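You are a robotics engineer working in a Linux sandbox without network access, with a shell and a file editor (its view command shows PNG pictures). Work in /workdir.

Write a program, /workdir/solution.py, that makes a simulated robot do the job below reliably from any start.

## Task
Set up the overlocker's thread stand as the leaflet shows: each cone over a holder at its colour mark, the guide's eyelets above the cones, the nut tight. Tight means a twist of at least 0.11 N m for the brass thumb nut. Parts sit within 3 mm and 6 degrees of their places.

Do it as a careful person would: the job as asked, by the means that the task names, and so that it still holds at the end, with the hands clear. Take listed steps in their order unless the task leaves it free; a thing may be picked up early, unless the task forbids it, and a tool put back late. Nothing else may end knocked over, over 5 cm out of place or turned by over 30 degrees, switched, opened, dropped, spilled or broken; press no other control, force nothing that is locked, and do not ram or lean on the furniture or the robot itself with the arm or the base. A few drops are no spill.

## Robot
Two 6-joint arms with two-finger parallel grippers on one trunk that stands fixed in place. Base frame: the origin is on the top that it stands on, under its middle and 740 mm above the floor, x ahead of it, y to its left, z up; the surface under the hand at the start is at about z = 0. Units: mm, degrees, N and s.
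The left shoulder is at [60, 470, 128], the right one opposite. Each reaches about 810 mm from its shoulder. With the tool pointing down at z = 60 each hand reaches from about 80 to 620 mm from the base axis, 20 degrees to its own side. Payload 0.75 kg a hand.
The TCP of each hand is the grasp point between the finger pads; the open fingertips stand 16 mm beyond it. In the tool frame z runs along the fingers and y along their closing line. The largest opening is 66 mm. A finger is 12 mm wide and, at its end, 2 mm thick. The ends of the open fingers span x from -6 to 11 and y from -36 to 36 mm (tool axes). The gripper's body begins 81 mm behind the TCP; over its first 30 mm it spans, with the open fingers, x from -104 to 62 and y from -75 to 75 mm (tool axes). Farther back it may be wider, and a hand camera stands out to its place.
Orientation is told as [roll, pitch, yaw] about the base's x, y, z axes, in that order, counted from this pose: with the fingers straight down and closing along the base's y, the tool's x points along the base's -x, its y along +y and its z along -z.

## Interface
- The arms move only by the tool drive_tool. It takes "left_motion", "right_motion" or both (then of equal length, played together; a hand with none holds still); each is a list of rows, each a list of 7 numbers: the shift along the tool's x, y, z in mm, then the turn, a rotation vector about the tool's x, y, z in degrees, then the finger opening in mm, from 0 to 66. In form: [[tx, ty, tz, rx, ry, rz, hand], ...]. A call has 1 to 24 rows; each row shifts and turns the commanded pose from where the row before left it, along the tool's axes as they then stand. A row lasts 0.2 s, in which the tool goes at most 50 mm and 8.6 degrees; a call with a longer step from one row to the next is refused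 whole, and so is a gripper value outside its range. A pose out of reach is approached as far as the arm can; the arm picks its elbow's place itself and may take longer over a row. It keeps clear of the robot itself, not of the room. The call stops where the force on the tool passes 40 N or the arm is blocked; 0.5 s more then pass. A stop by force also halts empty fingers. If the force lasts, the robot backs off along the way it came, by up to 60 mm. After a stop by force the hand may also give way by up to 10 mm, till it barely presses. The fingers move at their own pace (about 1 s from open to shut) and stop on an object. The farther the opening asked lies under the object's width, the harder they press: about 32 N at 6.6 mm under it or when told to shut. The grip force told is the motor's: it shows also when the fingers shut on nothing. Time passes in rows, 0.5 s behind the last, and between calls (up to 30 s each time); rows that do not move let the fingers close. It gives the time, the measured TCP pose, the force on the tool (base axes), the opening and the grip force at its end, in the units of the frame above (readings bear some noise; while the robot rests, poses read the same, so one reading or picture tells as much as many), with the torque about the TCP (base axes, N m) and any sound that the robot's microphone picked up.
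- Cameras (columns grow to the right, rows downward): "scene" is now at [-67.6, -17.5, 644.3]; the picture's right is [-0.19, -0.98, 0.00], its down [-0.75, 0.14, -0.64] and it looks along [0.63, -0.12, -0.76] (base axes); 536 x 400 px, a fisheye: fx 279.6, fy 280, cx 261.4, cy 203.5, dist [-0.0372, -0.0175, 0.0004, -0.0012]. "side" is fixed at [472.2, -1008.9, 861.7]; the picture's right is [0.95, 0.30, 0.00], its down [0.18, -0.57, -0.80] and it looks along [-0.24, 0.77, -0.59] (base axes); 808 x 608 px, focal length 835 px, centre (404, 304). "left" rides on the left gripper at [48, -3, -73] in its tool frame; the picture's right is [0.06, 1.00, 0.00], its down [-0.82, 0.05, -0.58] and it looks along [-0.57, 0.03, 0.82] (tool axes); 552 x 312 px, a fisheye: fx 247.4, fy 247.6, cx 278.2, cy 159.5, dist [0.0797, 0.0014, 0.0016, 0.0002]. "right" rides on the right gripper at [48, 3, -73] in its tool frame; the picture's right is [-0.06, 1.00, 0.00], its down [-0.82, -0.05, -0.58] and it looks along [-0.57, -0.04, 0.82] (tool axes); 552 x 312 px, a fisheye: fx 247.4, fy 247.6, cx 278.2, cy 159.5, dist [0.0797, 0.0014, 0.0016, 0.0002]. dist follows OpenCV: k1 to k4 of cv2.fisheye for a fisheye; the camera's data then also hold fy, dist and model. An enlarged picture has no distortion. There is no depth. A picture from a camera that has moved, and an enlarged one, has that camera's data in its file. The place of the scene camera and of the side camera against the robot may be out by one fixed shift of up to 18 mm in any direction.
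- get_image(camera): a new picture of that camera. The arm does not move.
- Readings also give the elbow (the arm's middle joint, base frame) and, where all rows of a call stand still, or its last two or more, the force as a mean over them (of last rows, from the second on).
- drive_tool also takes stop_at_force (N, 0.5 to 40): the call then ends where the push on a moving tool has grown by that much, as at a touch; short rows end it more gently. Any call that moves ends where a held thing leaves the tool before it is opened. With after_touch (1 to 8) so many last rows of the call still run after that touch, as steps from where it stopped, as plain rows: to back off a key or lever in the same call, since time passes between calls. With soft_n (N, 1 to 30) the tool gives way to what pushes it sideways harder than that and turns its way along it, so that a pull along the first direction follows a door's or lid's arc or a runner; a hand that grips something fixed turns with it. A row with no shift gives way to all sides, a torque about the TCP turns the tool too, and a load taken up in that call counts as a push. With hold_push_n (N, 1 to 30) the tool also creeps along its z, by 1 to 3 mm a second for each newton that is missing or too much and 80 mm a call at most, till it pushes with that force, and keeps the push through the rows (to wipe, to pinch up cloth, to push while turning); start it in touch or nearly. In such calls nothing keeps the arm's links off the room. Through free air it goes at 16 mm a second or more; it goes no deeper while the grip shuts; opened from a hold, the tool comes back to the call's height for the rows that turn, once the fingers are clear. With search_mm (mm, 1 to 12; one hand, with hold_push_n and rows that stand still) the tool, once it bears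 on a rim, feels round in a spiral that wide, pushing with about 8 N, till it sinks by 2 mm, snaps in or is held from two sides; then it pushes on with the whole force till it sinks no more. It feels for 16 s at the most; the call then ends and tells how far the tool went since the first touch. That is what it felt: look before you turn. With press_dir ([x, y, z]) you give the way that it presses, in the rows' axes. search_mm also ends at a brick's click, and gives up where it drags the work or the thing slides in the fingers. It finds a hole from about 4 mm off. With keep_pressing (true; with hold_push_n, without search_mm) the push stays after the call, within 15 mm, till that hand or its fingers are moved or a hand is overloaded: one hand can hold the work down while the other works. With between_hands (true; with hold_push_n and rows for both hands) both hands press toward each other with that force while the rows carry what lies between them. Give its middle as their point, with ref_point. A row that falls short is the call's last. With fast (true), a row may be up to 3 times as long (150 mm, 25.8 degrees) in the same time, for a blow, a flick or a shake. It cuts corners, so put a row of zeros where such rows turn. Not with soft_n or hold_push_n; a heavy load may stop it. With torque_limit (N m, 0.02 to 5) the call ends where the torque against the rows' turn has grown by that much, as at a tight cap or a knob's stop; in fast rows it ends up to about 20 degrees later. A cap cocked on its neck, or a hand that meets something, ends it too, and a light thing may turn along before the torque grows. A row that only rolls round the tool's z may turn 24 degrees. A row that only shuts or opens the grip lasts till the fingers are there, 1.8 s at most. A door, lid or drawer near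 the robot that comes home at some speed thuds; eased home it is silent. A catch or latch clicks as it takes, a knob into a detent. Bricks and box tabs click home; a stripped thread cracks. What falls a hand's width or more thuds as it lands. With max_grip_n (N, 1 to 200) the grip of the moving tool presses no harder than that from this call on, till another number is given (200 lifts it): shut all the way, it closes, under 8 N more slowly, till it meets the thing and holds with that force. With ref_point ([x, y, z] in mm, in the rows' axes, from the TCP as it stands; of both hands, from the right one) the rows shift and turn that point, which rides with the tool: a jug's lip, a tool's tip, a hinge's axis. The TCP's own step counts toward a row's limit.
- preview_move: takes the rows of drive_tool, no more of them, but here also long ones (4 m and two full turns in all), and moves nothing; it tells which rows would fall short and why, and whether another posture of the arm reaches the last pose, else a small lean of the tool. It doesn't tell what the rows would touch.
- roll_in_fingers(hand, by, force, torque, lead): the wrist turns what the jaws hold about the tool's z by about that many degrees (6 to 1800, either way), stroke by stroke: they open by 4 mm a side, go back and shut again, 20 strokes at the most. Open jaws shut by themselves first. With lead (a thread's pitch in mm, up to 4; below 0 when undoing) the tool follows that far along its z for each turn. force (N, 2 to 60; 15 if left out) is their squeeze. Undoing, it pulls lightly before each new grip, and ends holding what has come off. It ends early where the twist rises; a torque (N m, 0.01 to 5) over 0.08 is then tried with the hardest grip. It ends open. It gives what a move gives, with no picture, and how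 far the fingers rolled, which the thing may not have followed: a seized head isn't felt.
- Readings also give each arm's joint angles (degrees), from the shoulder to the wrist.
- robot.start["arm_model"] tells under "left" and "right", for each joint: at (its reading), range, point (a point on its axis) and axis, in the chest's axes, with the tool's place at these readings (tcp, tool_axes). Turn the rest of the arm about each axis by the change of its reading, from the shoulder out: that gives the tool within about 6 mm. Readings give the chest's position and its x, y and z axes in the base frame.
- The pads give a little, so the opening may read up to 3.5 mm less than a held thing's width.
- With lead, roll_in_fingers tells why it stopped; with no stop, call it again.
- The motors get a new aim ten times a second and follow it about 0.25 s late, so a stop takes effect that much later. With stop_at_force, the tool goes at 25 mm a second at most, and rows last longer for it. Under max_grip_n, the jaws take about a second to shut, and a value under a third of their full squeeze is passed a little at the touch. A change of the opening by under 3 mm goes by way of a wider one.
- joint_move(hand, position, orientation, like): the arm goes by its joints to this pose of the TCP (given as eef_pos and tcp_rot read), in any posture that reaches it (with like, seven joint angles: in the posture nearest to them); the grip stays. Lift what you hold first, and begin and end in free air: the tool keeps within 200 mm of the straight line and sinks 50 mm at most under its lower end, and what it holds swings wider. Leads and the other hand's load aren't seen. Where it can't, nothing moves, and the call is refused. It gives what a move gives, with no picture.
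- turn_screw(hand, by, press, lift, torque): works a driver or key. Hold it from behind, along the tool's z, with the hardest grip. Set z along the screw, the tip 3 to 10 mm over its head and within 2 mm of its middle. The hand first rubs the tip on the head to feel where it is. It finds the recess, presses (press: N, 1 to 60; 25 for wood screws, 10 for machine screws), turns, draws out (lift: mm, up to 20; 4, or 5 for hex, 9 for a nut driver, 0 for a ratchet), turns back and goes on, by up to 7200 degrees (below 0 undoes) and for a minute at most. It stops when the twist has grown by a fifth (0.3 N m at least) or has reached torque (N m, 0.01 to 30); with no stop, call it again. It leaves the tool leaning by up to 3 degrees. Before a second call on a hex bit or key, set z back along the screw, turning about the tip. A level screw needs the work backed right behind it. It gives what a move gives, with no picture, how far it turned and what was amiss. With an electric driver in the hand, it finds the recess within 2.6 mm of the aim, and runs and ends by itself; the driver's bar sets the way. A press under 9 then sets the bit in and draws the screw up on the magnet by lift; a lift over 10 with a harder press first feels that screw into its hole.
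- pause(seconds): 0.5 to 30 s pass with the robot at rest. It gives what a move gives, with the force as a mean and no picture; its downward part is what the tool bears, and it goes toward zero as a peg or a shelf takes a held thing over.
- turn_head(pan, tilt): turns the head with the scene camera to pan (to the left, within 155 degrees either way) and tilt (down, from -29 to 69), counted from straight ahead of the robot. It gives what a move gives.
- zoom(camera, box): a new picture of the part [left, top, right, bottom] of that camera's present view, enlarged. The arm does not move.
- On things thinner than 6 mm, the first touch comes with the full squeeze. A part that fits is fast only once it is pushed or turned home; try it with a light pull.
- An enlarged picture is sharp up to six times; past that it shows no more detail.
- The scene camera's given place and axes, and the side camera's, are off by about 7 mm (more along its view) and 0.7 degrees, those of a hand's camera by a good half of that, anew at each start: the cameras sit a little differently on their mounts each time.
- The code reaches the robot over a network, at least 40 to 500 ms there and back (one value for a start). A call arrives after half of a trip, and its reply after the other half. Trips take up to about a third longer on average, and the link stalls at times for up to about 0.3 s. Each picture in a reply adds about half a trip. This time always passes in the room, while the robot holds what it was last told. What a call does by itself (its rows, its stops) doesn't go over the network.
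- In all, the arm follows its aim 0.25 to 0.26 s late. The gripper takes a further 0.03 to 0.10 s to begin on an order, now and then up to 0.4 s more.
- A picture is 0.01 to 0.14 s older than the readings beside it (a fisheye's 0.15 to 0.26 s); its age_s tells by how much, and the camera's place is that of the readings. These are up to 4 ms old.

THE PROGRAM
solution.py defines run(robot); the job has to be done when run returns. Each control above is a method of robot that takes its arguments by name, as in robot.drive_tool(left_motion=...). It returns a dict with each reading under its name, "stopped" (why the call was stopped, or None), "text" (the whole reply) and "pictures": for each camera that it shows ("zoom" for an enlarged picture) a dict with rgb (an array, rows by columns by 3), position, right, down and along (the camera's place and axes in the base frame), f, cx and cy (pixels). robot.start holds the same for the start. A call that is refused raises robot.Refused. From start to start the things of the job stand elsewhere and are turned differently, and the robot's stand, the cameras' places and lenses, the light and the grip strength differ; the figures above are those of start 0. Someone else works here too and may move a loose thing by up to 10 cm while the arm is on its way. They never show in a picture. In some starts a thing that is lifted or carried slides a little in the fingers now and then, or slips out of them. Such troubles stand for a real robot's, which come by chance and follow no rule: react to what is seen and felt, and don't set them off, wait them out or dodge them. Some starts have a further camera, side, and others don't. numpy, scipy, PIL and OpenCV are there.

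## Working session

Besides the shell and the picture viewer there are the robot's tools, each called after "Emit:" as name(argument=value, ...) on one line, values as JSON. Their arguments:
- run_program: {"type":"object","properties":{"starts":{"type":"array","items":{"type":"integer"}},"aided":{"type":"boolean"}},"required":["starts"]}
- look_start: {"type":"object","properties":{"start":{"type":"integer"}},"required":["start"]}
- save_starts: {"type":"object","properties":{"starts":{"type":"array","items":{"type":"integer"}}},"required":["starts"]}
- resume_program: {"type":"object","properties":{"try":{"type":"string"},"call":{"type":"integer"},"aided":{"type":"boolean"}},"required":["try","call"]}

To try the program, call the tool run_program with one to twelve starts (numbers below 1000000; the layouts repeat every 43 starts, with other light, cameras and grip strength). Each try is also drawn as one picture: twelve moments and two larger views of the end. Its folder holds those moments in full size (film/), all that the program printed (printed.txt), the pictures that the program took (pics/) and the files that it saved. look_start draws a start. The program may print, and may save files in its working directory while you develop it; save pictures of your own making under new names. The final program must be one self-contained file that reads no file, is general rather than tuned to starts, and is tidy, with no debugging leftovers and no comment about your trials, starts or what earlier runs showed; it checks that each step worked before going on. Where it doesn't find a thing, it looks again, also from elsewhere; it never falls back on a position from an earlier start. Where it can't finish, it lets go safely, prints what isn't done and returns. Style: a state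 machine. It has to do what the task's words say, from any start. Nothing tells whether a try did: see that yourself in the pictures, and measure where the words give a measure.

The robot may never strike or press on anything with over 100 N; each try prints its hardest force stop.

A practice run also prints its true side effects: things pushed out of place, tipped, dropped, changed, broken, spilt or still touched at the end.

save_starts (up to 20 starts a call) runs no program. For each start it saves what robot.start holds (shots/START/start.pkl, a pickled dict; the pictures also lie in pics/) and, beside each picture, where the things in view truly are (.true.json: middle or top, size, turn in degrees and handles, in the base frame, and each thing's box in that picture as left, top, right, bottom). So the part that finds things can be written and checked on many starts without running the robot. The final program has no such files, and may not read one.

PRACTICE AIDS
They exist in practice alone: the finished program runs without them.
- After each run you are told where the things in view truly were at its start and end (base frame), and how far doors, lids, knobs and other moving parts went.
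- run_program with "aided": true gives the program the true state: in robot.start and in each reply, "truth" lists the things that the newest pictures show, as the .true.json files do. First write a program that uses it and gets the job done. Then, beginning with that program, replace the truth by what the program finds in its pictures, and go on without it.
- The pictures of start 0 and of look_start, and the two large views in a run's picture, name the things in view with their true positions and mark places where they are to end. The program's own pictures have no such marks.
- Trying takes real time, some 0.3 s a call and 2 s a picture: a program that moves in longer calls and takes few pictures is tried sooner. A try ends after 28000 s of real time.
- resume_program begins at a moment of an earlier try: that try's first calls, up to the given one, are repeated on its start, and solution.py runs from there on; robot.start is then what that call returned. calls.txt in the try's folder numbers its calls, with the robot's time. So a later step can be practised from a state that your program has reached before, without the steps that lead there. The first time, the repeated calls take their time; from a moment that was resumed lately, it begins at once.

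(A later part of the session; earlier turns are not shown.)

Emit:
run_program(starts=[1,4,15,18,21,22,24,26,43,45,46,49])

```text
start 1: the program ran to its end; ended at 1460 s after 780 calls; force stops 0; side effects: none; picture: runs/036_start1/film.png
truly, at the start (base frame, mm): white cone holder middle [99.0, 261.0, 20.0], turned 93.0 degrees; white cone holder middle [198.0, 223.0, 20.0], turned -167.0 degrees; white cone holder middle [320.0, 272.0, 20.0], turned -85.0 degrees; white cone holder middle [240.0, 372.0, 20.0], turned -118.0 degrees; yellow thread cone middle [454.0, -283.0, 55.0], turned 62.0 degrees; teal thread cone middle [167.0, -191.0, 55.0], turned 147.0 degrees; black thread cone middle [369.0, -370.0, 55.0], turned -81.0 degrees; red thread cone middle [264.0, -243.0, 55.0], turned -79.0 degrees; silver lower mast middle [440.0, 335.0, 59.0], turned -90.0 degrees; black upper mast middle [440.0, 265.0, 53.0], turned -90.0 degrees; grey thread guide middle [452.0, -13.0, 7.0], turned -95.0 degrees; brass thumb nut middle [432.0, 188.0, 6.0], turned 20.0 degrees
truly, at the end (base frame, mm): white cone holder middle [295.0, 117.0, 36.0], turned 117.0 degrees; white cone holder middle [295.0, -39.0, 36.0], turned -151.0 degrees; white cone holder middle [295.0, -118.0, 36.0], turned -116.0 degrees; white cone holder middle [295.0, 40.0, 36.0], turned -150.0 degrees; yellow thread cone middle [433.0, -393.0, 24.0], turned -25.0 degrees; teal thread cone middle [167.0, -191.0, 55.0], turned 147.0 degrees; black thread cone middle [369.0, -370.0, 55.0], turned -81.0 degrees; red thread cone middle [264.0, -243.0, 55.0], turned -79.0 degrees; silver lower mast middle [440.0, 335.0, 59.0], turned -90.0 degrees; black upper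 mast middle [440.0, 265.0, 53.0], turned -90.0 degrees; grey thread guide middle [452.0, -13.0, 7.0], turned -95.0 degrees; brass thumb nut middle [432.0, 188.0, 6.0], turned 20.0 degrees
#124 carry: the holder is not in the fingers
#260 carry: the yellow cone is not in the fingers
#338 fetch: the yellow cone is not where it was
#412 fetch: the yellow cone is not where it was
#486 fetch: the yellow cone is not where it was
#780 end t1425 calls 780 seated 4 troubles {'carry': 2, 'fetch': 3}

start 4: the program ran to its end; ended at 2189 s after 1323 calls; force stops 0; side effects: none; picture: runs/036_start4/film.png
truly, at the start (base frame, mm): white cone holder middle [144.0, 35.0, 20.0], turned 17.0 degrees; white cone holder middle [248.0, 172.0, 20.0], turned 102.0 degrees; white cone holder middle [317.0, 218.0, 20.0], turned -84.0 degrees; white cone holder middle [176.0, 261.0, 20.0], turned 51.0 degrees; yellow thread cone middle [401.0, -502.0, 55.0], turned 100.0 degrees; teal thread cone middle [83.0, -279.0, 55.0], turned -15.0 degrees; black thread cone middle [188.0, -397.0, 55.0], turned -64.0 degrees; red thread cone middle [257.0, -313.0, 55.0], turned 92.0 degrees; silver lower mast middle [440.0, 235.0, 59.0], turned -90.0 degrees; black upper mast middle [440.0, 165.0, 53.0], turned -90.0 degrees; grey thread guide middle [456.0, -125.0, 7.0], turned -106.0 degrees; brass thumb nut middle [414.0, 100.0, 6.0], turned -70.0 degrees; leaflet middle [663.0, -90.0, 133.0], turned -89.0 degrees
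truly, at the end (base frame, mm): white cone holder middle [295.0, -217.0, 36.0], turned -33.0 degrees; white cone holder middle [295.0, -139.0, 36.0], turned -102.0 degrees; white cone holder middle [295.0, -61.0, 36.0], turned -97.0 degrees; white cone holder middle [295.0, 17.0, 36.0], turned 50.0 degrees; yellow thread cone middle [294.0, 18.0, 71.0], turned 136.0 degrees; teal thread cone middle [295.0, -63.0, 71.0], turned 60.0 degrees; black thread cone middle [294.0, -140.0, 71.0], turned -70.0 degrees; red thread cone middle [295.0, -217.0, 71.0], turned 98.0 degrees; silver lower mast middle [355.0, -176.0, 25.0], turned 19.0 degrees; black upper mast middle [440.0, 165.0, 53.0], turned -90.0 degrees; grey thread guide middle [456.0, -125.0, 7.0], turned -106.0 degrees; brass thumb nut middle [173.0, -58.0, 6.0], turned -80.0 degrees
#80 carry: the holder is not in the fingers
#141 carry: the holder is not in the fingers
#202 fetch: the holder is not where it was
#371 carry: the yellow cone is not in the fingers
#478 carry: the teal cone is not in the fingers
#491 check: the teal cone is not where it was put
#698 carry: the lower mast is not in the fingers
#711 check: the lower mast is not where it was put
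#806 choose: no lower mast is within reach
#901 choose: no lower mast is within reach
#1323 end t2170 calls 1323 seated 8 troubles {'carry': 5, 'fetch': 1, 'check': 2, 'choose': 2}

start 15: the program ran to its end; ended at 1310 s after 878 calls; force stops 0; side effects: none; picture: runs/036_start15/film.png
truly, at the start (base frame, mm): white cone holder middle [232.0, 222.0, 20.0], turned -152.0 degrees; white cone holder middle [208.0, 307.0, 20.0], turned 61.0 degrees; white cone holder middle [334.0, 244.0, 20.0], turned -96.0 degrees; white cone holder middle [363.0, 318.0, 20.0], turned -60.0 degrees; yellow thread cone middle [286.0, -324.0, 55.0], turned 138.0 degrees; teal thread cone middle [174.0, -163.0, 55.0], turned 8.0 degrees; black thread cone middle [113.0, -301.0, 55.0], turned 50.0 degrees; red thread cone middle [426.0, -248.0, 55.0], turned -103.0 degrees; silver lower mast middle [440.0, 335.0, 59.0], turned -90.0 degrees; black upper mast middle [440.0, 265.0, 53.0], turned -90.0 degrees; grey thread guide middle [446.0, 22.0, 7.0], turned -89.0 degrees; brass thumb nut middle [426.0, 199.0, 6.0], turned -106.0 degrees; leaflet middle [623.0, -58.0, 133.0], turned -95.0 degrees
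truly, at the end (base frame, mm): white cone holder middle [295.0, 40.0, 36.0], turned -176.0 degrees; white cone holder middle [295.0, 118.0, 36.0], turned 54.0 degrees; white cone holder middle [295.0, -39.0, 36.0], turned -94.0 degrees; white cone holder middle [295.0, -117.0, 36.0], turned -89.0 degrees; yellow thread cone middle [294.0, 119.0, 71.0], turned 174.0 degrees; teal thread cone middle [294.0, 40.0, 71.0], turned 3.0 degrees; black thread cone middle [294.0, -39.0, 71.0], turned 38.0 degrees; red thread cone middle [294.0, -117.0, 71.0], turned -79.0 degrees; silver lower mast middle [401.0, 81.0, 9.0], turned -179.0 degrees; black upper mast middle [440.0, 265.0, 53.0], turned -90.0 degrees; grey thread guide middle [446.0, 22.0, 6.0], turned -89.0 degrees; brass thumb nut middle [426.0, 199.0, 6.0], turned -106.0 degrees
#119 fetch: the holder is not where it was
#404 carry: the lower mast is not in the fingers
#417 check: the lower mast is not where it was put
#450 choose: no lower mast is within reach
#464 choose: no lower mast is within reach
#509 choose: no lower mast is within reach
#523 choose: no lower mast is within reach
#878 end t1310 calls 878 seated 8 troubles {'fetch': 1, 'carry': 1, 'check': 1, 'choose': 4}

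start 18: the program ran to its end; ended at 1575 s after 958 calls; force stops 0; side effects: none; picture: runs/036_start18/film.png
truly, at the start (base frame, mm): white cone holder middle [121.0, 81.0, 20.0], turned 143.0 degrees; white cone holder middle [243.0, 183.0, 20.0], turned 42.0 degrees; white cone holder middle [385.0, 164.0, 20.0], turned -117.0 degrees; white cone holder middle [323.0, 283.0, 20.0], turned -61.0 degrees; yellow thread cone middle [422.0, -407.0, 55.0], turned 30.0 degrees; teal thread cone middle [159.0, -183.0, 55.0], turned -77.0 degrees; black thread cone middle [104.0, -300.0, 55.0], turned 143.0 degrees; red thread cone middle [293.0, -337.0, 55.0], turned 56.0 degrees; silver lower mast middle [440.0, 285.0, 59.0], turned -90.0 degrees; black upper mast middle [440.0, 215.0, 53.0], turned -90.0 degrees; grey thread guide middle [470.0, -106.0, 7.0], turned -95.0 degrees; brass thumb nut middle [452.0, 120.0, 6.0], turned -67.0 degrees; leaflet middle [636.0, -94.0, 133.0], turned -90.0 degrees
truly, at the end (base frame, mm): white cone holder middle [296.0, -167.0, 36.0], turned -59.0 degrees; white cone holder middle [295.0, -89.0, 36.0], turned 64.0 degrees; white cone holder middle [294.0, 67.0, 36.0], turned -82.0 degrees; white cone holder middle [294.0, -11.0, 36.0], turned -90.0 degrees; yellow thread cone middle [294.0, 67.0, 71.0], turned 88.0 degrees; teal thread cone middle [295.0, -10.0, 71.0], turned -87.0 degrees; black thread cone middle [294.0, -89.0, 71.0], turned 122.0 degrees; red thread cone middle [296.0, -167.0, 71.0], turned 81.0 degrees; silver lower mast middle [355.0, -50.0, 71.0], turned -93.0 degrees; black upper mast middle [355.0, -50.0, 155.0], turned -92.0 degrees; grey thread guide middle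 [326.0, -50.0, 183.0], turned -89.0 degrees; brass thumb nut middle [355.0, -50.0, 196.0], turned -143.0 degrees
#83 carry: the holder is not in the fingers
#529 carry: the upper mast is not in the fingers
#542 check: the upper mast is not where it was put
#750 carry: the nut is not in the fingers
#958 The thread stand is set up.
#958 end t1575 calls 958 seated 12 troubles {'carry': 3, 'check': 1}

start 21: the program ran to its end; ended at 1744 s after 985 calls; force stops 0; side effects: none; picture: runs/036_start21/film.png
truly, at the start (base frame, mm): white cone holder middle [167.0, 176.0, 20.0], turned 6.0 degrees; white cone holder middle [11.0, 185.0, 20.0], turned -70.0 degrees; white cone holder middle [168.0, 267.0, 20.0], turned 92.0 degrees; white cone holder middle [206.0, 355.0, 20.0], turned 147.0 degrees; yellow thread cone middle [412.0, -378.0, 55.0], turned 68.0 degrees; teal thread cone middle [75.0, -135.0, 55.0], turned 74.0 degrees; black thread cone middle [118.0, -271.0, 55.0], turned 162.0 degrees; red thread cone middle [247.0, -316.0, 55.0], turned 121.0 degrees; silver lower mast middle [340.0, 285.0, 59.0], turned -90.0 degrees; black upper mast middle [340.0, 215.0, 53.0], turned -90.0 degrees; grey thread guide middle [362.0, -98.0, 7.0], turned -90.0 degrees; brass thumb nut middle [334.0, 108.0, 6.0], turned 121.0 degrees; leaflet middle [552.0, -39.0, 133.0], turned -85.0 degrees
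truly, at the end (base frame, mm): white cone holder middle [195.0, -167.0, 36.0], turned 10.0 degrees; white cone holder middle [194.0, -89.0, 36.0], turned -84.0 degrees; white cone holder middle [195.0, -10.0, 36.0], turned 82.0 degrees; white cone holder middle [195.0, 66.0, 36.0], turned 113.0 degrees; yellow thread cone middle [195.0, 66.0, 71.0], turned 127.0 degrees; teal thread cone middle [195.0, -9.0, 71.0], turned 62.0 degrees; black thread cone middle [193.0, -89.0, 71.0], turned 161.0 degrees; red thread cone middle [194.0, -167.0, 71.0], turned 143.0 degrees; silver lower mast middle [255.0, -50.0, 71.0], turned -90.0 degrees; black upper mast middle [291.0, 100.0, 15.0], turned -27.0 degrees; grey thread guide middle [362.0, -98.0, 7.0], turned -90.0 degrees; brass thumb nut middle [334.0, 108.0, 6.0], turned 121.0 degrees
#121 carry: the holder is not in the fingers
#182 carry: the holder is not in the fingers
#388 carry: the black cone is not in the fingers
#401 check: the black cone is not where it was put
#591 carry: the red cone is not in the fingers
#658 carry: the lower mast is not in the fingers
#783 carry: the upper mast is not in the fingers
#829 fetch: the upper mast is not where it was
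#873 fetch: the upper mast is not where it was
#948 fetch: the upper mast is not where it was
#985 end t1678 calls 985 seated 9 troubles {'carry': 6, 'check': 1, 'fetch': 3}

start 22: the program ran to its end; ended at 1450 s after 987 calls; force stops 0; side effects: none; picture: runs/036_start22/film.png
truly, at the start (base frame, mm): white cone holder middle [182.0, 159.0, 20.0], turned -167.0 degrees; white cone holder middle [266.0, 327.0, 20.0], turned -94.0 degrees; white cone holder middle [294.0, 190.0, 20.0], turned -126.0 degrees; white cone holder middle [366.0, 287.0, 20.0], turned -99.0 degrees; yellow thread cone middle [271.0, -348.0, 55.0], turned -34.0 degrees; teal thread cone middle [149.0, -103.0, 55.0], turned -104.0 degrees; black thread cone middle [38.0, -288.0, 55.0], turned 77.0 degrees; red thread cone middle [403.0, -335.0, 55.0], turned 141.0 degrees; silver lower mast middle [440.0, 285.0, 59.0], turned -90.0 degrees; black upper mast middle [440.0, 215.0, 53.0], turned -90.0 degrees; grey thread guide middle [446.0, -103.0, 7.0], turned -83.0 degrees; brass thumb nut middle [449.0, 117.0, 6.0], turned 125.0 degrees; leaflet middle [645.0, -140.0, 133.0], turned -81.0 degrees
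truly, at the end (base frame, mm): white cone holder middle [295.0, -166.0, 36.0], turned 166.0 degrees; white cone holder middle [295.0, -11.0, 36.0], turned -129.0 degrees; white cone holder middle [294.0, -89.0, 36.0], turned -115.0 degrees; white cone holder middle [295.0, 68.0, 36.0], turned -128.0 degrees; yellow thread cone middle [295.0, 68.0, 71.0], turned 5.0 degrees; teal thread cone middle [294.0, -9.0, 71.0], turned -117.0 degrees; black thread cone middle [294.0, -90.0, 71.0], turned 40.0 degrees; red thread cone middle [294.0, -166.0, 71.0], turned 172.0 degrees; silver lower mast middle [355.0, -50.0, 71.0], turned -90.0 degrees; black upper mast middle [355.0, -50.0, 155.0], turned -90.0 degrees; grey thread guide middle [325.0, -49.0, 183.0], turned -90.0 degrees; brass thumb nut middle [292.0, -48.0, 22.0], turned 145.0 degrees
#281 carry: the teal cone is not in the fingers
#584 carry: the nut is not in the fingers
#597 check: the nut is not where it was put
#607 choose: no nut is within reach
#617 choose: no nut is within reach
#627 choose: no nut is within reach
#637 choose: no nut is within reach
#647 choose: no nut is within reach
#787 choose: no nut is within reach
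#797 choose: no nut is within reach
#820 fetch: the left arm has no free way to [402.  70.  74.]
#825 fetch: the left arm has no free way to [402.  70.  74.]
#836 fetch: the left arm has no free way to [406. 121.  56.]
#850 fetch: the nut is not where it was
#987 Not done: no nut in its seat; the nut is not tight
#987 end t1450 calls 987 seated 11 troubles {'carry': 2, 'check': 1, 'choose': 7, 'fetch': 4}

start 24: the program ran to its end; ended at 2341 s after 1195 calls; force stops 0; side effects: none; picture: runs/036_start24/film.png
truly, at the start (base frame, mm): white cone holder middle [172.0, 108.0, 20.0], turned -31.0 degrees; white cone holder middle [320.0, 214.0, 20.0], turned -50.0 degrees; white cone holder middle [411.0, 82.0, 20.0], turned -72.0 degrees; white cone holder middle [416.0, 351.0, 20.0], turned -16.0 degrees; yellow thread cone middle [355.0, -443.0, 55.0], turned -105.0 degrees; teal thread cone middle [204.0, -320.0, 55.0], turned 5.0 degrees; black thread cone middle [252.0, -513.0, 55.0], turned -49.0 degrees; red thread cone middle [369.0, -346.0, 55.0], turned 33.0 degrees; silver lower mast middle [440.0, 235.0, 59.0], turned -90.0 degrees; black upper mast middle [440.0, 165.0, 53.0], turned -90.0 degrees; grey thread guide middle [463.0, -119.0, 7.0], turned -93.0 degrees; brass thumb nut middle [476.0, 80.0, 6.0], turned 96.0 degrees; leaflet middle [657.0, -188.0, 133.0], turned -93.0 degrees
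truly, at the end (base frame, mm): white cone holder middle [295.0, -217.0, 36.0], turned -85.0 degrees; white cone holder middle [296.0, -61.0, 36.0], turned -74.0 degrees; white cone holder middle [295.0, -138.0, 36.0], turned -61.0 degrees; white cone holder middle [295.0, 17.0, 36.0], turned -59.0 degrees; yellow thread cone middle [294.0, 18.0, 71.0], turned -48.0 degrees; teal thread cone middle [296.0, -60.0, 71.0], turned 24.0 degrees; black thread cone middle [294.0, -139.0, 71.0], turned 16.0 degrees; red thread cone middle [294.0, -217.0, 71.0], turned -111.0 degrees; silver lower mast middle [355.0, -100.0, 71.0], turned -93.0 degrees; black upper mast middle [355.0, -100.0, 155.0], turned -97.0 degrees; grey thread guide middle [326.0, -93.0, 183.0], turned -102.0 degrees; brass thumb nut middle [355.0, -100.0, 196.0], turned -78.0 degrees; leaflet middle [657.0, -188.0, 133.0], turned -93.0 degrees
#81 carry: the holder is not in the fingers
#211 carry: the holder is not in the fingers
#348 carry: the teal cone is not in the fingers
#468 carry: the red cone is not in the fingers
#481 check: the red cone is not where it was put
#506 carry: stopped in row 8 (right hand): the held thing left the tool; the commanded pose is now the measured one
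#757 carry: the nut is not in the fingers
#770 check: the nut is not where it was put
#888 check: the nut is not all the way down
#1195 end t2341 calls 1195 seated 12 troubles {'carry': 6, 'check': 3}

start 26: the program ran to its end; ended at 1497 s after 853 calls; force stops 0; side effects: none; picture: runs/036_start26/film.png
truly, at the start (base frame, mm): white cone holder middle [138.0, 238.0, 20.0], turned 176.0 degrees; white cone holder middle [211.0, 375.0, 20.0], turned -57.0 degrees; white cone holder middle [364.0, 158.0, 20.0], turned 10.0 degrees; white cone holder middle [220.0, 214.0, 20.0], turned -176.0 degrees; yellow thread cone middle [389.0, -421.0, 55.0], turned 145.0 degrees; teal thread cone middle [73.0, -102.0, 55.0], turned -135.0 degrees; black thread cone middle [1.0, -294.0, 55.0], turned 133.0 degrees; red thread cone middle [369.0, -323.0, 55.0], turned 92.0 degrees; silver lower mast middle [340.0, 335.0, 59.0], turned -90.0 degrees; black upper mast middle [340.0, 265.0, 53.0], turned -90.0 degrees; grey thread guide middle [340.0, -119.0, 7.0], turned -90.0 degrees; brass thumb nut middle [396.0, 60.0, 6.0], turned -48.0 degrees; leaflet middle [541.0, 19.0, 133.0], turned -86.0 degrees
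truly, at the end (base frame, mm): white cone holder middle [195.0, 40.0, 36.0], turned 174.0 degrees; white cone holder middle [195.0, 118.0, 36.0], turned -86.0 degrees; white cone holder middle [195.0, -117.0, 36.0], turned -4.0 degrees; white cone holder middle [195.0, -39.0, 36.0], turned 157.0 degrees; yellow thread cone middle [195.0, 116.0, 71.0], turned -141.0 degrees; teal thread cone middle [195.0, 40.0, 71.0], turned -136.0 degrees; black thread cone middle [194.0, -40.0, 71.0], turned 95.0 degrees; red thread cone middle [194.0, -117.0, 71.0], turned 139.0 degrees; silver lower mast middle [341.0, 334.0, 59.0], turned -90.0 degrees; black upper mast middle [340.0, 265.0, 53.0], turned -90.0 degrees; grey thread guide middle [340.0, -119.0, 7.0], turned -90.0 degrees; brass thumb nut middle [396.0, 60.0, 6.0], turned -48.0 degrees; leaflet middle [541.0, 19.0, 133.0], turned -86.0 degrees
#199 carry: the holder is not in the fingers
#310 carry: the teal cone is not in the fingers
#411 carry: the lower mast is not in the fingers
#627 fetch: the lower mast is not where it was
#853 end t1432 calls 853 seated 8 troubles {'carry': 3, 'fetch': 1}

start 43: the program ran to its end; ended at 1239 s after 1017 calls; force stops 0; side effects: none; picture: runs/036_start43/film.png
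truly, at the start (base frame, mm): white cone holder middle [166.0, 143.0, 20.0], turned 92.0 degrees; white cone holder middle [210.0, 284.0, 20.0], turned -92.0 degrees; white cone holder middle [354.0, 215.0, 20.0], turned -85.0 degrees; white cone holder middle [317.0, 311.0, 20.0], turned 98.0 degrees; yellow thread cone middle [282.0, -354.0, 55.0], turned 110.0 degrees; teal thread cone middle [144.0, -153.0, 55.0], turned 39.0 degrees; black thread cone middle [141.0, -313.0, 55.0], turned -139.0 degrees; red thread cone middle [386.0, -236.0, 55.0], turned -101.0 degrees; silver lower mast middle [440.0, 335.0, 59.0], turned -90.0 degrees; black upper mast middle [440.0, 265.0, 53.0], turned -90.0 degrees; grey thread guide middle [469.0, -50.0, 7.0], turned -95.0 degrees; brass thumb nut middle [391.0, 53.0, 6.0], turned -176.0 degrees; leaflet middle [640.0, -93.0, 133.0], turned -91.0 degrees
truly, at the end (base frame, mm): white cone holder middle [295.0, -116.0, 36.0], turned 69.0 degrees; white cone holder middle [295.0, 40.0, 36.0], turned -104.0 degrees; white cone holder middle [295.0, -38.0, 36.0], turned -70.0 degrees; white cone holder middle [295.0, 118.0, 36.0], turned 73.0 degrees; yellow thread cone middle [296.0, 116.0, 71.0], turned 86.0 degrees; teal thread cone middle [295.0, 40.0, 71.0], turned 29.0 degrees; black thread cone middle [295.0, -38.0, 71.0], turned -142.0 degrees; red thread cone middle [294.0, -117.0, 71.0], turned -83.0 degrees; silver lower mast middle [355.0, 0.0, 71.0], turned -90.0 degrees; black upper mast middle [354.0, 0.0, 155.0], turned -90.0 degrees; grey thread guide middle [324.0, 1.0, 183.0], turned -90.0 degrees; brass thumb nut middle [322.0, -2.0, 22.0], turned 110.0 degrees
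#113 carry: the holder is not in the fingers
#277 carry: the yellow cone is not in the fingers
#563 carry: the guide is not in the fingers
#631 carry: the nut is not in the fingers
#644 check: the nut is not where it was put
#654 choose: no nut is within reach
#664 choose: no nut is within reach
#674 choose: no nut is within reach
#684 choose: no nut is within reach
#694 choose: no nut is within reach
#851 choose: no nut is within reach
#861 choose: no nut is within reach
#871 choose: no nut is within reach
#1017 Not done: no nut in its seat; the nut is not tight
#1017 end t1239 calls 1017 seated 11 troubles {'carry': 4, 'check': 1, 'choose': 8}

start 45: the program ran to its end; ended at 1692 s after 1081 calls; force stops 0; side effects: none; picture: runs/036_start45/film.png
truly, at the start (base frame, mm): white cone holder middle [308.0, 127.0, 20.0], turned 177.0 degrees; white cone holder middle [311.0, 236.0, 20.0], turned -169.0 degrees; white cone holder middle [385.0, 115.0, 20.0], turned -101.0 degrees; white cone holder middle [402.0, 332.0, 20.0], turned 72.0 degrees; yellow thread cone middle [466.0, -409.0, 55.0], turned 97.0 degrees; teal thread cone middle [147.0, -311.0, 55.0], turned -99.0 degrees; black thread cone middle [357.0, -503.0, 55.0], turned -59.0 degrees; red thread cone middle [293.0, -350.0, 55.0], turned 40.0 degrees; silver lower mast middle [440.0, 235.0, 59.0], turned -90.0 degrees; black upper mast middle [440.0, 165.0, 53.0], turned -90.0 degrees; grey thread guide middle [473.0, -158.0, 7.0], turned -91.0 degrees; brass thumb nut middle [457.0, 63.0, 6.0], turned 88.0 degrees; leaflet middle [640.0, -15.0, 133.0], turned -93.0 degrees
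truly, at the end (base frame, mm): white cone holder middle [295.0, -216.0, 36.0], turned 155.0 degrees; white cone holder middle [295.0, -61.0, 36.0], turned -173.0 degrees; white cone holder middle [295.0, -138.0, 36.0], turned -91.0 degrees; white cone holder middle [294.0, 17.0, 36.0], turned 34.0 degrees; yellow thread cone middle [294.0, 16.0, 71.0], turned 155.0 degrees; teal thread cone middle [295.0, -62.0, 71.0], turned -100.0 degrees; black thread cone middle [295.0, -139.0, 71.0], turned -134.0 degrees; red thread cone middle [295.0, -215.0, 71.0], turned 166.0 degrees; silver lower mast middle [355.0, -100.0, 71.0], turned -91.0 degrees; black upper mast middle [355.0, -100.0, 155.0], turned -93.0 degrees; grey thread guide middle [326.0, -100.0, 183.0], turned -89.0 degrees; brass thumb nut middle [355.0, -100.0, 196.0], turned 6.0 degrees
#210 carry: the holder is not in the fingers
#415 fetch: stopped in row 6 (right hand): the held thing left the tool; the commanded pose is now the measured one
#438 carry: stopped in row 15 (right hand): the held thing left the tool; the commanded pose is now the measured one
#532 fetch: stopped in row 6 (right hand): the held thing left the tool; the commanded pose is now the measured one
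#558 carry: the red cone is not in the fingers
#571 check: the red cone is not where it was put
#778 carry: the upper mast is not in the fingers
#791 check: the upper mast is not where it was put
#1081 The thread stand is set up.
#1081 end t1692 calls 1081 seated 12 troubles {'carry': 4, 'fetch': 2, 'check': 2}

start 46: the program ran to its end; ended at 1747 s after 990 calls; force stops 0; side effects: none; picture: runs/036_start46/film.png
truly, at the start (base frame, mm): white cone holder middle [121.0, 232.0, 20.0], turned -30.0 degrees; white cone holder middle [157.0, 352.0, 20.0], turned 176.0 degrees; white cone holder middle [201.0, 169.0, 20.0], turned -170.0 degrees; white cone holder middle [206.0, 281.0, 20.0], turned -157.0 degrees; yellow thread cone middle [259.0, -465.0, 55.0], turned 140.0 degrees; teal thread cone middle [12.0, -240.0, 55.0], turned 50.0 degrees; black thread cone middle [100.0, -329.0, 55.0], turned -101.0 degrees; red thread cone middle [230.0, -327.0, 55.0], turned -64.0 degrees; silver lower mast middle [290.0, 285.0, 59.0], turned -90.0 degrees; black upper mast middle [290.0, 215.0, 53.0], turned -90.0 degrees; grey thread guide middle [285.0, -96.0, 7.0], turned -87.0 degrees; brass thumb nut middle [264.0, 118.0, 6.0], turned 81.0 degrees; leaflet middle [486.0, -110.0, 133.0], turned -93.0 degrees
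truly, at the end (base frame, mm): white cone holder middle [144.0, -89.0, 36.0], turned -51.0 degrees; white cone holder middle [145.0, 67.0, 36.0], turned -124.0 degrees; white cone holder middle [146.0, -167.0, 36.0], turned -163.0 degrees; white cone holder middle [145.0, -11.0, 36.0], turned 174.0 degrees; yellow thread cone middle [143.0, 67.0, 71.0], turned -137.0 degrees; teal thread cone middle [145.0, -12.0, 71.0], turned 28.0 degrees; black thread cone middle [145.0, -91.0, 71.0], turned -122.0 degrees; red thread cone middle [146.0, -167.0, 71.0], turned 2.0 degrees; silver lower mast middle [205.0, -50.0, 71.0], turned -90.0 degrees; black upper mast middle [289.0, 216.0, 53.0], turned -90.0 degrees; grey thread guide middle [285.0, -96.0, 7.0], turned -87.0 degrees; brass thumb nut middle [349.0, 45.0, 6.0], turned -17.0 degrees
#345 fetch: stopped in row 6 (right hand): the held thing left the tool; the commanded pose is now the measured one
#371 carry: the black cone is not in the fingers
#384 check: the black cone is not where it was put
#770 carry: the red cone is not in the fingers
#783 check: the red cone is not where it was put
#951 carry: the upper mast is not in the fingers
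#990 end t1673 calls 990 seated 9 troubles {'fetch': 1, 'carry': 3, 'check': 2}

start 49: the program ran to its end; ended at 1921 s after 1145 calls; force stops 0; side effects: none; picture: runs/036_start49/film.png
truly, at the start (base frame, mm): white cone holder middle [110.0, 209.0, 20.0], turned -65.0 degrees; white cone holder middle [0.0, 239.0, 20.0], turned 159.0 degrees; white cone holder middle [216.0, 203.0, 20.0], turned -127.0 degrees; white cone holder middle [146.0, 316.0, 20.0], turned 58.0 degrees; yellow thread cone middle [427.0, -424.0, 55.0], turned -1.0 degrees; teal thread cone middle [84.0, -236.0, 55.0], turned 97.0 degrees; black thread cone middle [193.0, -458.0, 55.0], turned -98.0 degrees; red thread cone middle [202.0, -297.0, 55.0], turned -25.0 degrees; silver lower mast middle [340.0, 285.0, 59.0], turned -90.0 degrees; black upper mast middle [340.0, 215.0, 53.0], turned -90.0 degrees; grey thread guide middle [343.0, -92.0, 7.0], turned -86.0 degrees; brass thumb nut middle [346.0, 136.0, 6.0], turned -57.0 degrees; leaflet middle [528.0, 48.0, 133.0], turned -96.0 degrees
truly, at the end (base frame, mm): white cone holder middle [195.0, -89.0, 36.0], turned -77.0 degrees; white cone holder middle [195.0, -11.0, 36.0], turned -170.0 degrees; white cone holder middle [195.0, -167.0, 36.0], turned -146.0 degrees; white cone holder middle [195.0, 67.0, 36.0], turned 77.0 degrees; yellow thread cone middle [194.0, 67.0, 71.0], turned 66.0 degrees; teal thread cone middle [195.0, -10.0, 71.0], turned -76.0 degrees; black thread cone middle [194.0, -89.0, 71.0], turned -63.0 degrees; red thread cone middle [194.0, -167.0, 71.0], turned -157.0 degrees; silver lower mast middle [255.0, -50.0, 71.0], turned -93.0 degrees; black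 upper mast middle [255.0, -50.0, 155.0], turned 83.0 degrees; grey thread guide middle [226.0, -45.0, 183.0], turned -99.0 degrees; brass thumb nut middle [255.0, -50.0, 197.0], turned 39.0 degrees; leaflet middle [528.0, 48.0, 133.0], turned -96.0 degrees
#190 carry: the holder is not in the fingers
#203 check: the holder is not where it was put
#331 carry: the teal cone is not in the fingers
#382 fetch: the teal cone is not where it was
#443 carry: stopped in row 10 (right hand): the held thing left the tool; the commanded pose is now the measured one
#541 carry: the black cone is not in the fingers
#602 carry: the red cone is not in the fingers
#615 check: the red cone is not where it was put
#735 carry: the upper mast is not in the fingers
#748 check: the upper mast is not where it was put
#866 carry: stopped in row 8 (right hand): the held thing left the tool; the commanded pose is now the measured one
#948 carry: the nut is not in the fingers
#969 fetch: the nut is not in the fingers
#1145 end t1921 calls 1145 seated 12 troubles {'carry': 8, 'check': 3, 'fetch': 2}
```

```bash
cd /workdir; for s in 1 4 15 21 26 46; do echo == $s; grep -E "PRINT|fallen|RELAY|DROP|search|Trace" runs/036_start$s/log.txt | cut -c1-170 | tail -42; tail -2 runs/036_start$s/log.txt | cut -c1-150; done | head -150
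```

```text
== 1
DROP holder share 0.32 [196. 221. 100.]
PRINT carry: the holder is not in the fingers
DROP yellow cone share 0.37 [ 454. -277.  107.]
PRINT carry: the yellow cone is not in the fingers
   scene fallen#290 cyellow 0.60 [ 346. -300.  131.] axis [ 0.63 -0.3  -0.71]
#290 t478 r644 search
   scene fallen#311 cyellow 0.73 [ 356. -310.  115.] axis [ 0.58 -0.31 -0.76]
   scene fallen#332 cyellow 0.90 [ 358. -299.  126.] axis [ 0.54 -0.33 -0.77]
#332 t557 r849 fetch cyellow right lean 117 turn 345 from [ 358. -299.  126.] to [  27. -184.   30.] RELAY axis [ 0.54 -0.33 -0.77] -> [ 0.78  0.62 -0.09] pinch [ 0.  0. 
PRINT fetch: the yellow cone is not where it was
   scene fallen#365 cyellow 0.64 [ 352. -305.  125.] axis [ 0.59 -0.29 -0.76]
#365 t620 r1003 search
   scene fallen#386 cyellow 0.63 [ 378. -321.   91.] axis [ 0.64 -0.29 -0.71]
   scene fallen#406 cyellow 0.91 [ 357. -299.  127.] axis [ 0.54 -0.33 -0.78]
#406 t699 r1203 fetch cyellow right lean 117 turn 345 from [ 357. -299.  127.] to [ 442. -447.   30.] RELAY axis [ 0.54 -0.33 -0.78] -> [ 0.5   0.86 -0.09] pinch [ 0.  0.
PRINT fetch: the yellow cone is not where it was
   scene fallen#439 cyellow 0.73 [ 338. -294.  143.] axis [ 0.57 -0.3  -0.77]
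#439 t748 r1308 search
   scene fallen#460 cyellow 0.72 [ 348. -303.  126.] axis [ 0.6  -0.3  -0.74]
   scene fallen#480 cyellow 0.90 [ 356. -298.  128.] axis [ 0.54 -0.33 -0.78]
#480 t814 r1519 fetch cyellow right lean 126 turn 330 from [ 356. -298.  128.] to [ 442. -447.   30.] RELAY axis [ 0.54 -0.33 -0.78] -> [ 0.5   0.86 -0.09] pinch [ 0.  0.
PRINT fetch: the yellow cone is not where it was
   scene fallen#513 cyellow 0.81 [ 348. -302.  127.] axis [ 0.59 -0.3  -0.75]
#513 t876 r1690 search
   scene fallen#534 cyellow 0.69 [ 379. -324.   87.] axis [ 0.6  -0.3  -0.74]
   scene fallen#555 cyellow 0.89 [ 361. -302.  122.] axis [ 0.53 -0.33 -0.78]
   scene fallen#576 cyellow 0.54 [ 447. -374.   13.] axis [-0.67  0.42  0.61]
   scene fallen#597 cyellow 0.68 [ 379. -319.  103.] axis [ 0.58 -0.25 -0.77]
   left fallen#614 cyellow 0.42 [547. 210.  10.] axis [ 0.39 -0.17  0.9 ]
   left fallen#636 cyellow 0.68 [ 442. -350.   24.] axis [-0.08 -0.99 -0.14]
   left fallen#657 cyellow 0.51 [529. 181.  19.] axis [0.59 0.04 0.81]
   left fallen#668 cyellow 0.74 [268. 178.  49.] axis [-0.07 -1.   -0.05]
   right fallen#689 cyellow 0.32 [401.   3.  38.] axis [0.04 0.07 1.  ]
   right fallen#706 cyellow 0.41 [406. -11.  23.] axis [-0.05  0.96  0.28]
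   right fallen#716 cyellow 0.00
   right fallen#738 cyellow 0.51 [ 416. -420.   27.] axis [ 0.54  0.84 -0.1 ]
#738 t1339 r2976 search
   scene fallen#760 cyellow 0.53 [ 444. -350.   18.] axis [ 0.12 -0.96  0.24]
   scene fallen#780 cyellow 0.90 [ 354. -297.  131.] axis [ 0.54 -0.33 -0.78]
PRINT end t1425 calls 780 seated 4 troubles {'carry': 2, 'fetch': 3}
#780 t1425 r3174 choose
PRINT end t1425 calls 780 seated 4 troubles {'carry': 2, 'fetch': 3}
== 4
   scene fallen#161 HOLDER 1.00 [239. 235.  23.] axis [ 0.72  0.67 -0.18]
#161 t225 r308 fetch HOLDER left lean 63 turn 330 from [239. 235.  23.] to [220. 175.   0.] RELAY axis [ 0.72  0.67 -0.18] -> [0. 0. 1.] pinch [ 0.  0. 24.]
PRINT fetch: the holder is not where it was
#330 t496 r618 fetch NUT left lean 0 turn -88 from [410. 108.   0.] to [170. -50.   0.] RELAY axis [0. 0. 1.] -> [0. 0. 1.] pinch [0.  0.  9.5]
DROP yellow cone share 0.16 [ 393. -497.   56.]
PRINT carry: the yellow cone is not in the fingers
   scene fallen#390 cyellow 0.94 [ 381. -498.   29.] axis [-0.99 -0.1  -0.09]
#390 t578 r760 fetch cyellow right lean -45 turn 165 from [ 381. -498.   29.] to [ 295. -375.    0.] RELAY axis [-0.99 -0.1  -0.09] -> [0. 0. 1.] pinch [ 0.  0. 30.]
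DROP teal cone share 0.98 [278. -59. 109.]
PRINT carry: the teal cone is not in the fingers
PRINT check: the teal cone is not where it was put
   scene fallen#502 cteal 0.99 [222. -29.  31.] axis [-0.55 -0.83 -0.09]
#502 t743 r1047 fetch cteal right lean -45 turn 180 from [222. -29.  31.] to [ 170. -200.    0.] RELAY axis [-0.55 -0.83 -0.09] -> [0. 0. 1.] pinch [ 0.  0. 84.]
#658 t978 r1354 fetch LOWER left lean 0 turn 270 from [435. 243.   4.] to [170.  50.   0.] RELAY axis [0. 0. 1.] -> [0. 0. 1.] pinch [ 0.  0. 75.]
DROP lower mast share 0.85 [351. -92. 169.]
PRINT carry: the lower mast is not in the fingers
PRINT check: the lower mast is not where it was put
   scene fallen#744 LOWER 0.37 [ 342. -116.   57.] axis [-0.73  0.28  0.62]
#744 t1070 r1626 search
   scene fallen#775 LOWER 0.00
   scene fallen#806 LOWER 0.84 [ 238. -146.  104.] axis [ 0.85 -0.39 -0.34]
PRINT choose: no lower mast is within reach
   scene fallen#839 LOWER 0.75 [307. -91.  73.] axis [-0.41  0.17  0.9 ]
#839 t1240 r2334 search
   scene fallen#870 LOWER 0.55 [313. -92.  72.] axis [-0.78  0.13  0.61]
   scene fallen#901 LOWER 0.82 [ 237. -147.  103.] axis [ 0.86 -0.39 -0.32]
PRINT choose: no lower mast is within reach
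   scene fallen#934 LOWER 0.57 [342. -99.  52.] axis [-0.6   0.28  0.75]
#934 t1420 r2902 search
   scene fallen#965 LOWER 0.68 [344. -99.  49.] axis [-0.59  0.19  0.79]
   scene fallen#996 LOWER 0.83 [ 237. -145.  106.] axis [ 0.85 -0.39 -0.34]
   scene fallen#1027 LOWER 0.41 [306. -87.  23.] axis [-0.13 -0.    0.99]
   scene fallen#1058 LOWER 0.65 [ 294. -103.   73.] axis [-0.45  0.02  0.89]
   left fallen#1091 LOWER 0.68 [574. 122.   1.] axis [-0.63  0.45  0.63]
   left fallen#1124 LOWER 0.72 [588.   0.  43.] axis [-0.37  0.7   0.61]
   left fallen#1157 LOWER 0.00
   left fallen#1190 LOWER 0.40 [331.  14.  34.] axis [-0.56  0.82 -0.05]
   right fallen#1224 LOWER 0.68 [ 333. -192.   66.] axis [-0.29 -0.7   0.65]
   right fallen#1257 LOWER 0.84 [ 352. -120.   21.] axis [-0.03 -0.99  0.14]
   right fallen#1290 LOWER 0.64 [ 263. -132.   -5.] axis [-0.4  -0.18  0.9 ]
   right fallen#1323 LOWER 0.54 [ 239. -123.   38.] axis [ 0.16 -0.94 -0.29]
PRINT end t2170 calls 1323 seated 8 troubles {'carry': 5, 'fetch': 1, 'check': 2, 'choose': 2}
#1323 t2170 r4359 choose
PRINT end t2170 calls 1323 seated 8 troubles {'carry': 5, 'fetch': 1, 'check': 2, 'choose': 2}
== 15
PRINT fetch: the holder is not where it was
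DROP lower mast share 0.86 [357.   9. 136.]
PRINT carry: the lower mast is not in the fingers
PRINT check: the lower mast is not where it was put
   scene fallen#450 LOWER 0.88 [398. 142.   9.] axis [-0.04 -1.    0.06]
PRINT choose: no lower mast is within reach
   scene fallen#464 LOWER 0.95 [399.  22.   9.] axis [-0.    1.   -0.01]
PRINT choose: no lower mast is within reach
   scene fallen#497 LOWER 0.80 [312.  24. 116.] axis [-0.44  0.71  0.55]
#497 t674 r1207 search
   scene fallen#509 LOWER 0.94 [397.  22.  12.] axis [-0.    1.   -0.01]
PRINT choose: no lower mast is within reach
   scene fallen#523 LOWER 0.94 [399.  22.   9.] axis [-0.01  1.    0.  ]
PRINT choose: no lower mast is within reach
   scene fallen#537 LOWER 0.95 [399.  22.   9.] axis [-0.    1.   -0.01]
#537 t746 r1315 search
   scene fallen#549 LOWER 0.95 [399.  22.   9.] axis [-0.01  1.    0.  ]
   scene fallen#580 LOWER 0.60 [214. -24.  75.] axis [0.87 0.16 0.46]
   scene fallen#611 LOWER 0.59 [308.  -9.  91.] axis [-0.79 -0.02  0.61]
   scene fallen#642 LOWER 0.73 [231.  20.  64.] axis [ 0.75 -0.06  0.66]
   left fallen#675 LOWER 0.70 [325. 107.  95.] axis [ 0.03 -0.99 -0.1 ]
   left fallen#708 LOWER 0.73 [381. 142.  36.] axis [ 0.02 -1.    0.08]
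   left fallen#741 LOWER 0.33 [279.  90.  18.] axis [ 0.05 -0.05  1.  ]
   left fallen#774 LOWER 0.00
   right fallen#808 LOWER 0.80 [ 527. -176.   40.] axis [-0.68 -0.41  0.61]
   right fallen#841 LOWER 0.85 [381.  35.  34.] axis [-0.04  0.97 -0.25]
   right fallen#874 LOWER 0.81 [546.  38.  31.] axis [-0.7  -0.31  0.64]
   right fallen#878 LOWER 0.00
PRINT end t1310 calls 878 seated 8 troubles {'fetch': 1, 'carry': 1, 'check': 1, 'choose': 4}
#878 t1310 r3185 choose
PRINT end t1310 calls 878 seated 8 troubles {'fetch': 1, 'carry': 1, 'check': 1, 'choose': 4}
== 21
DROP holder share 0.23 [ 10. 215. 112.]
PRINT carry: the holder is not in the fingers
DROP holder share 0.26 [159. 265.  60.]
PRINT carry: the holder is not in the fingers
DROP black cone share 0.90 [181. -98. 112.]
PRINT carry: the black cone is not in the fingers
PRINT check: the black cone is not where it was put
   scene fallen#425 cblack 0.53 [211. -59.  54.] axis [ 0.   -0.98  0.18]
#425 t657 r938 search
   scene fallen#446 cblack 0.53 [208. -59.  58.] axis [ 0.   -0.98  0.18]
   scene fallen#467 cblack 0.73 [ 189. -167.   33.] axis [-0.04  0.93  0.35]
   scene fallen#488 cblack 0.60 [ -32. -395.   48.] axis [-0.87 -0.35 -0.35]
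   scene fallen#507 cblack 0.94 [190. -94.  35.] axis [-0.37 -0.43  0.83]
#507 t800 r1338 fetch cblack right lean -27 turn 210 from [190. -94.  35.] to [  70. -250.    0.] RELAY axis [-0.37 -0.43  0.83] -> [0. 0. 1.] pinch [ 0.  0. 30.]
DROP red cone share 0.30 [ 243. -314.   57.]
PRINT carry: the red cone is not in the fingers
DROP lower mast share 0.66 [323.  97. 134.]
PRINT carry: the lower mast is not in the fingers
   scene fallen#678 LOWER 0.92 [330.  66.   7.] axis [-0.5  -0.86  0.02]
#678 t1087 r1753 fetch LOWER left lean 63 turn 0 from [330.  66.   7.] to [220. 175.   0.] RELAY axis [-0.5  -0.86  0.02] -> [0. 0. 1.] pinch [-3.    0.03 25.05]
DROP upper mast share 0.58 [324. 163. 151.]
PRINT carry: the upper mast is not in the fingers
   scene fallen#822 UPPER 0.82 [267.  91.  27.] axis [-0.48 -0.03  0.88]
#822 t1308 r2283 fetch UPPER left lean 27 turn 0 from [267.  91.  27.] to [220. 150.  -0.] RELAY axis [-0.48 -0.03  0.88] -> [0. 0. 1.] pinch [ 0.  0. 50.]
PRINT fetch: the upper mast is not where it was
   scene fallen#866 UPPER 0.85 [268.  93.  31.] axis [-0.49 -0.05  0.87]
#866 t1407 r2514 fetch UPPER left lean 27 turn 270 from [268.  93.  31.] to [295. 150.  -0.] RELAY axis [-0.49 -0.05  0.87] -> [0. 0. 1.] pinch [ 0.  0. 50.]
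PRINT fetch: the upper mast is not where it was
   scene fallen#910 UPPER 0.82 [271.  93.  26.] axis [-0.49 -0.04  0.87]
```

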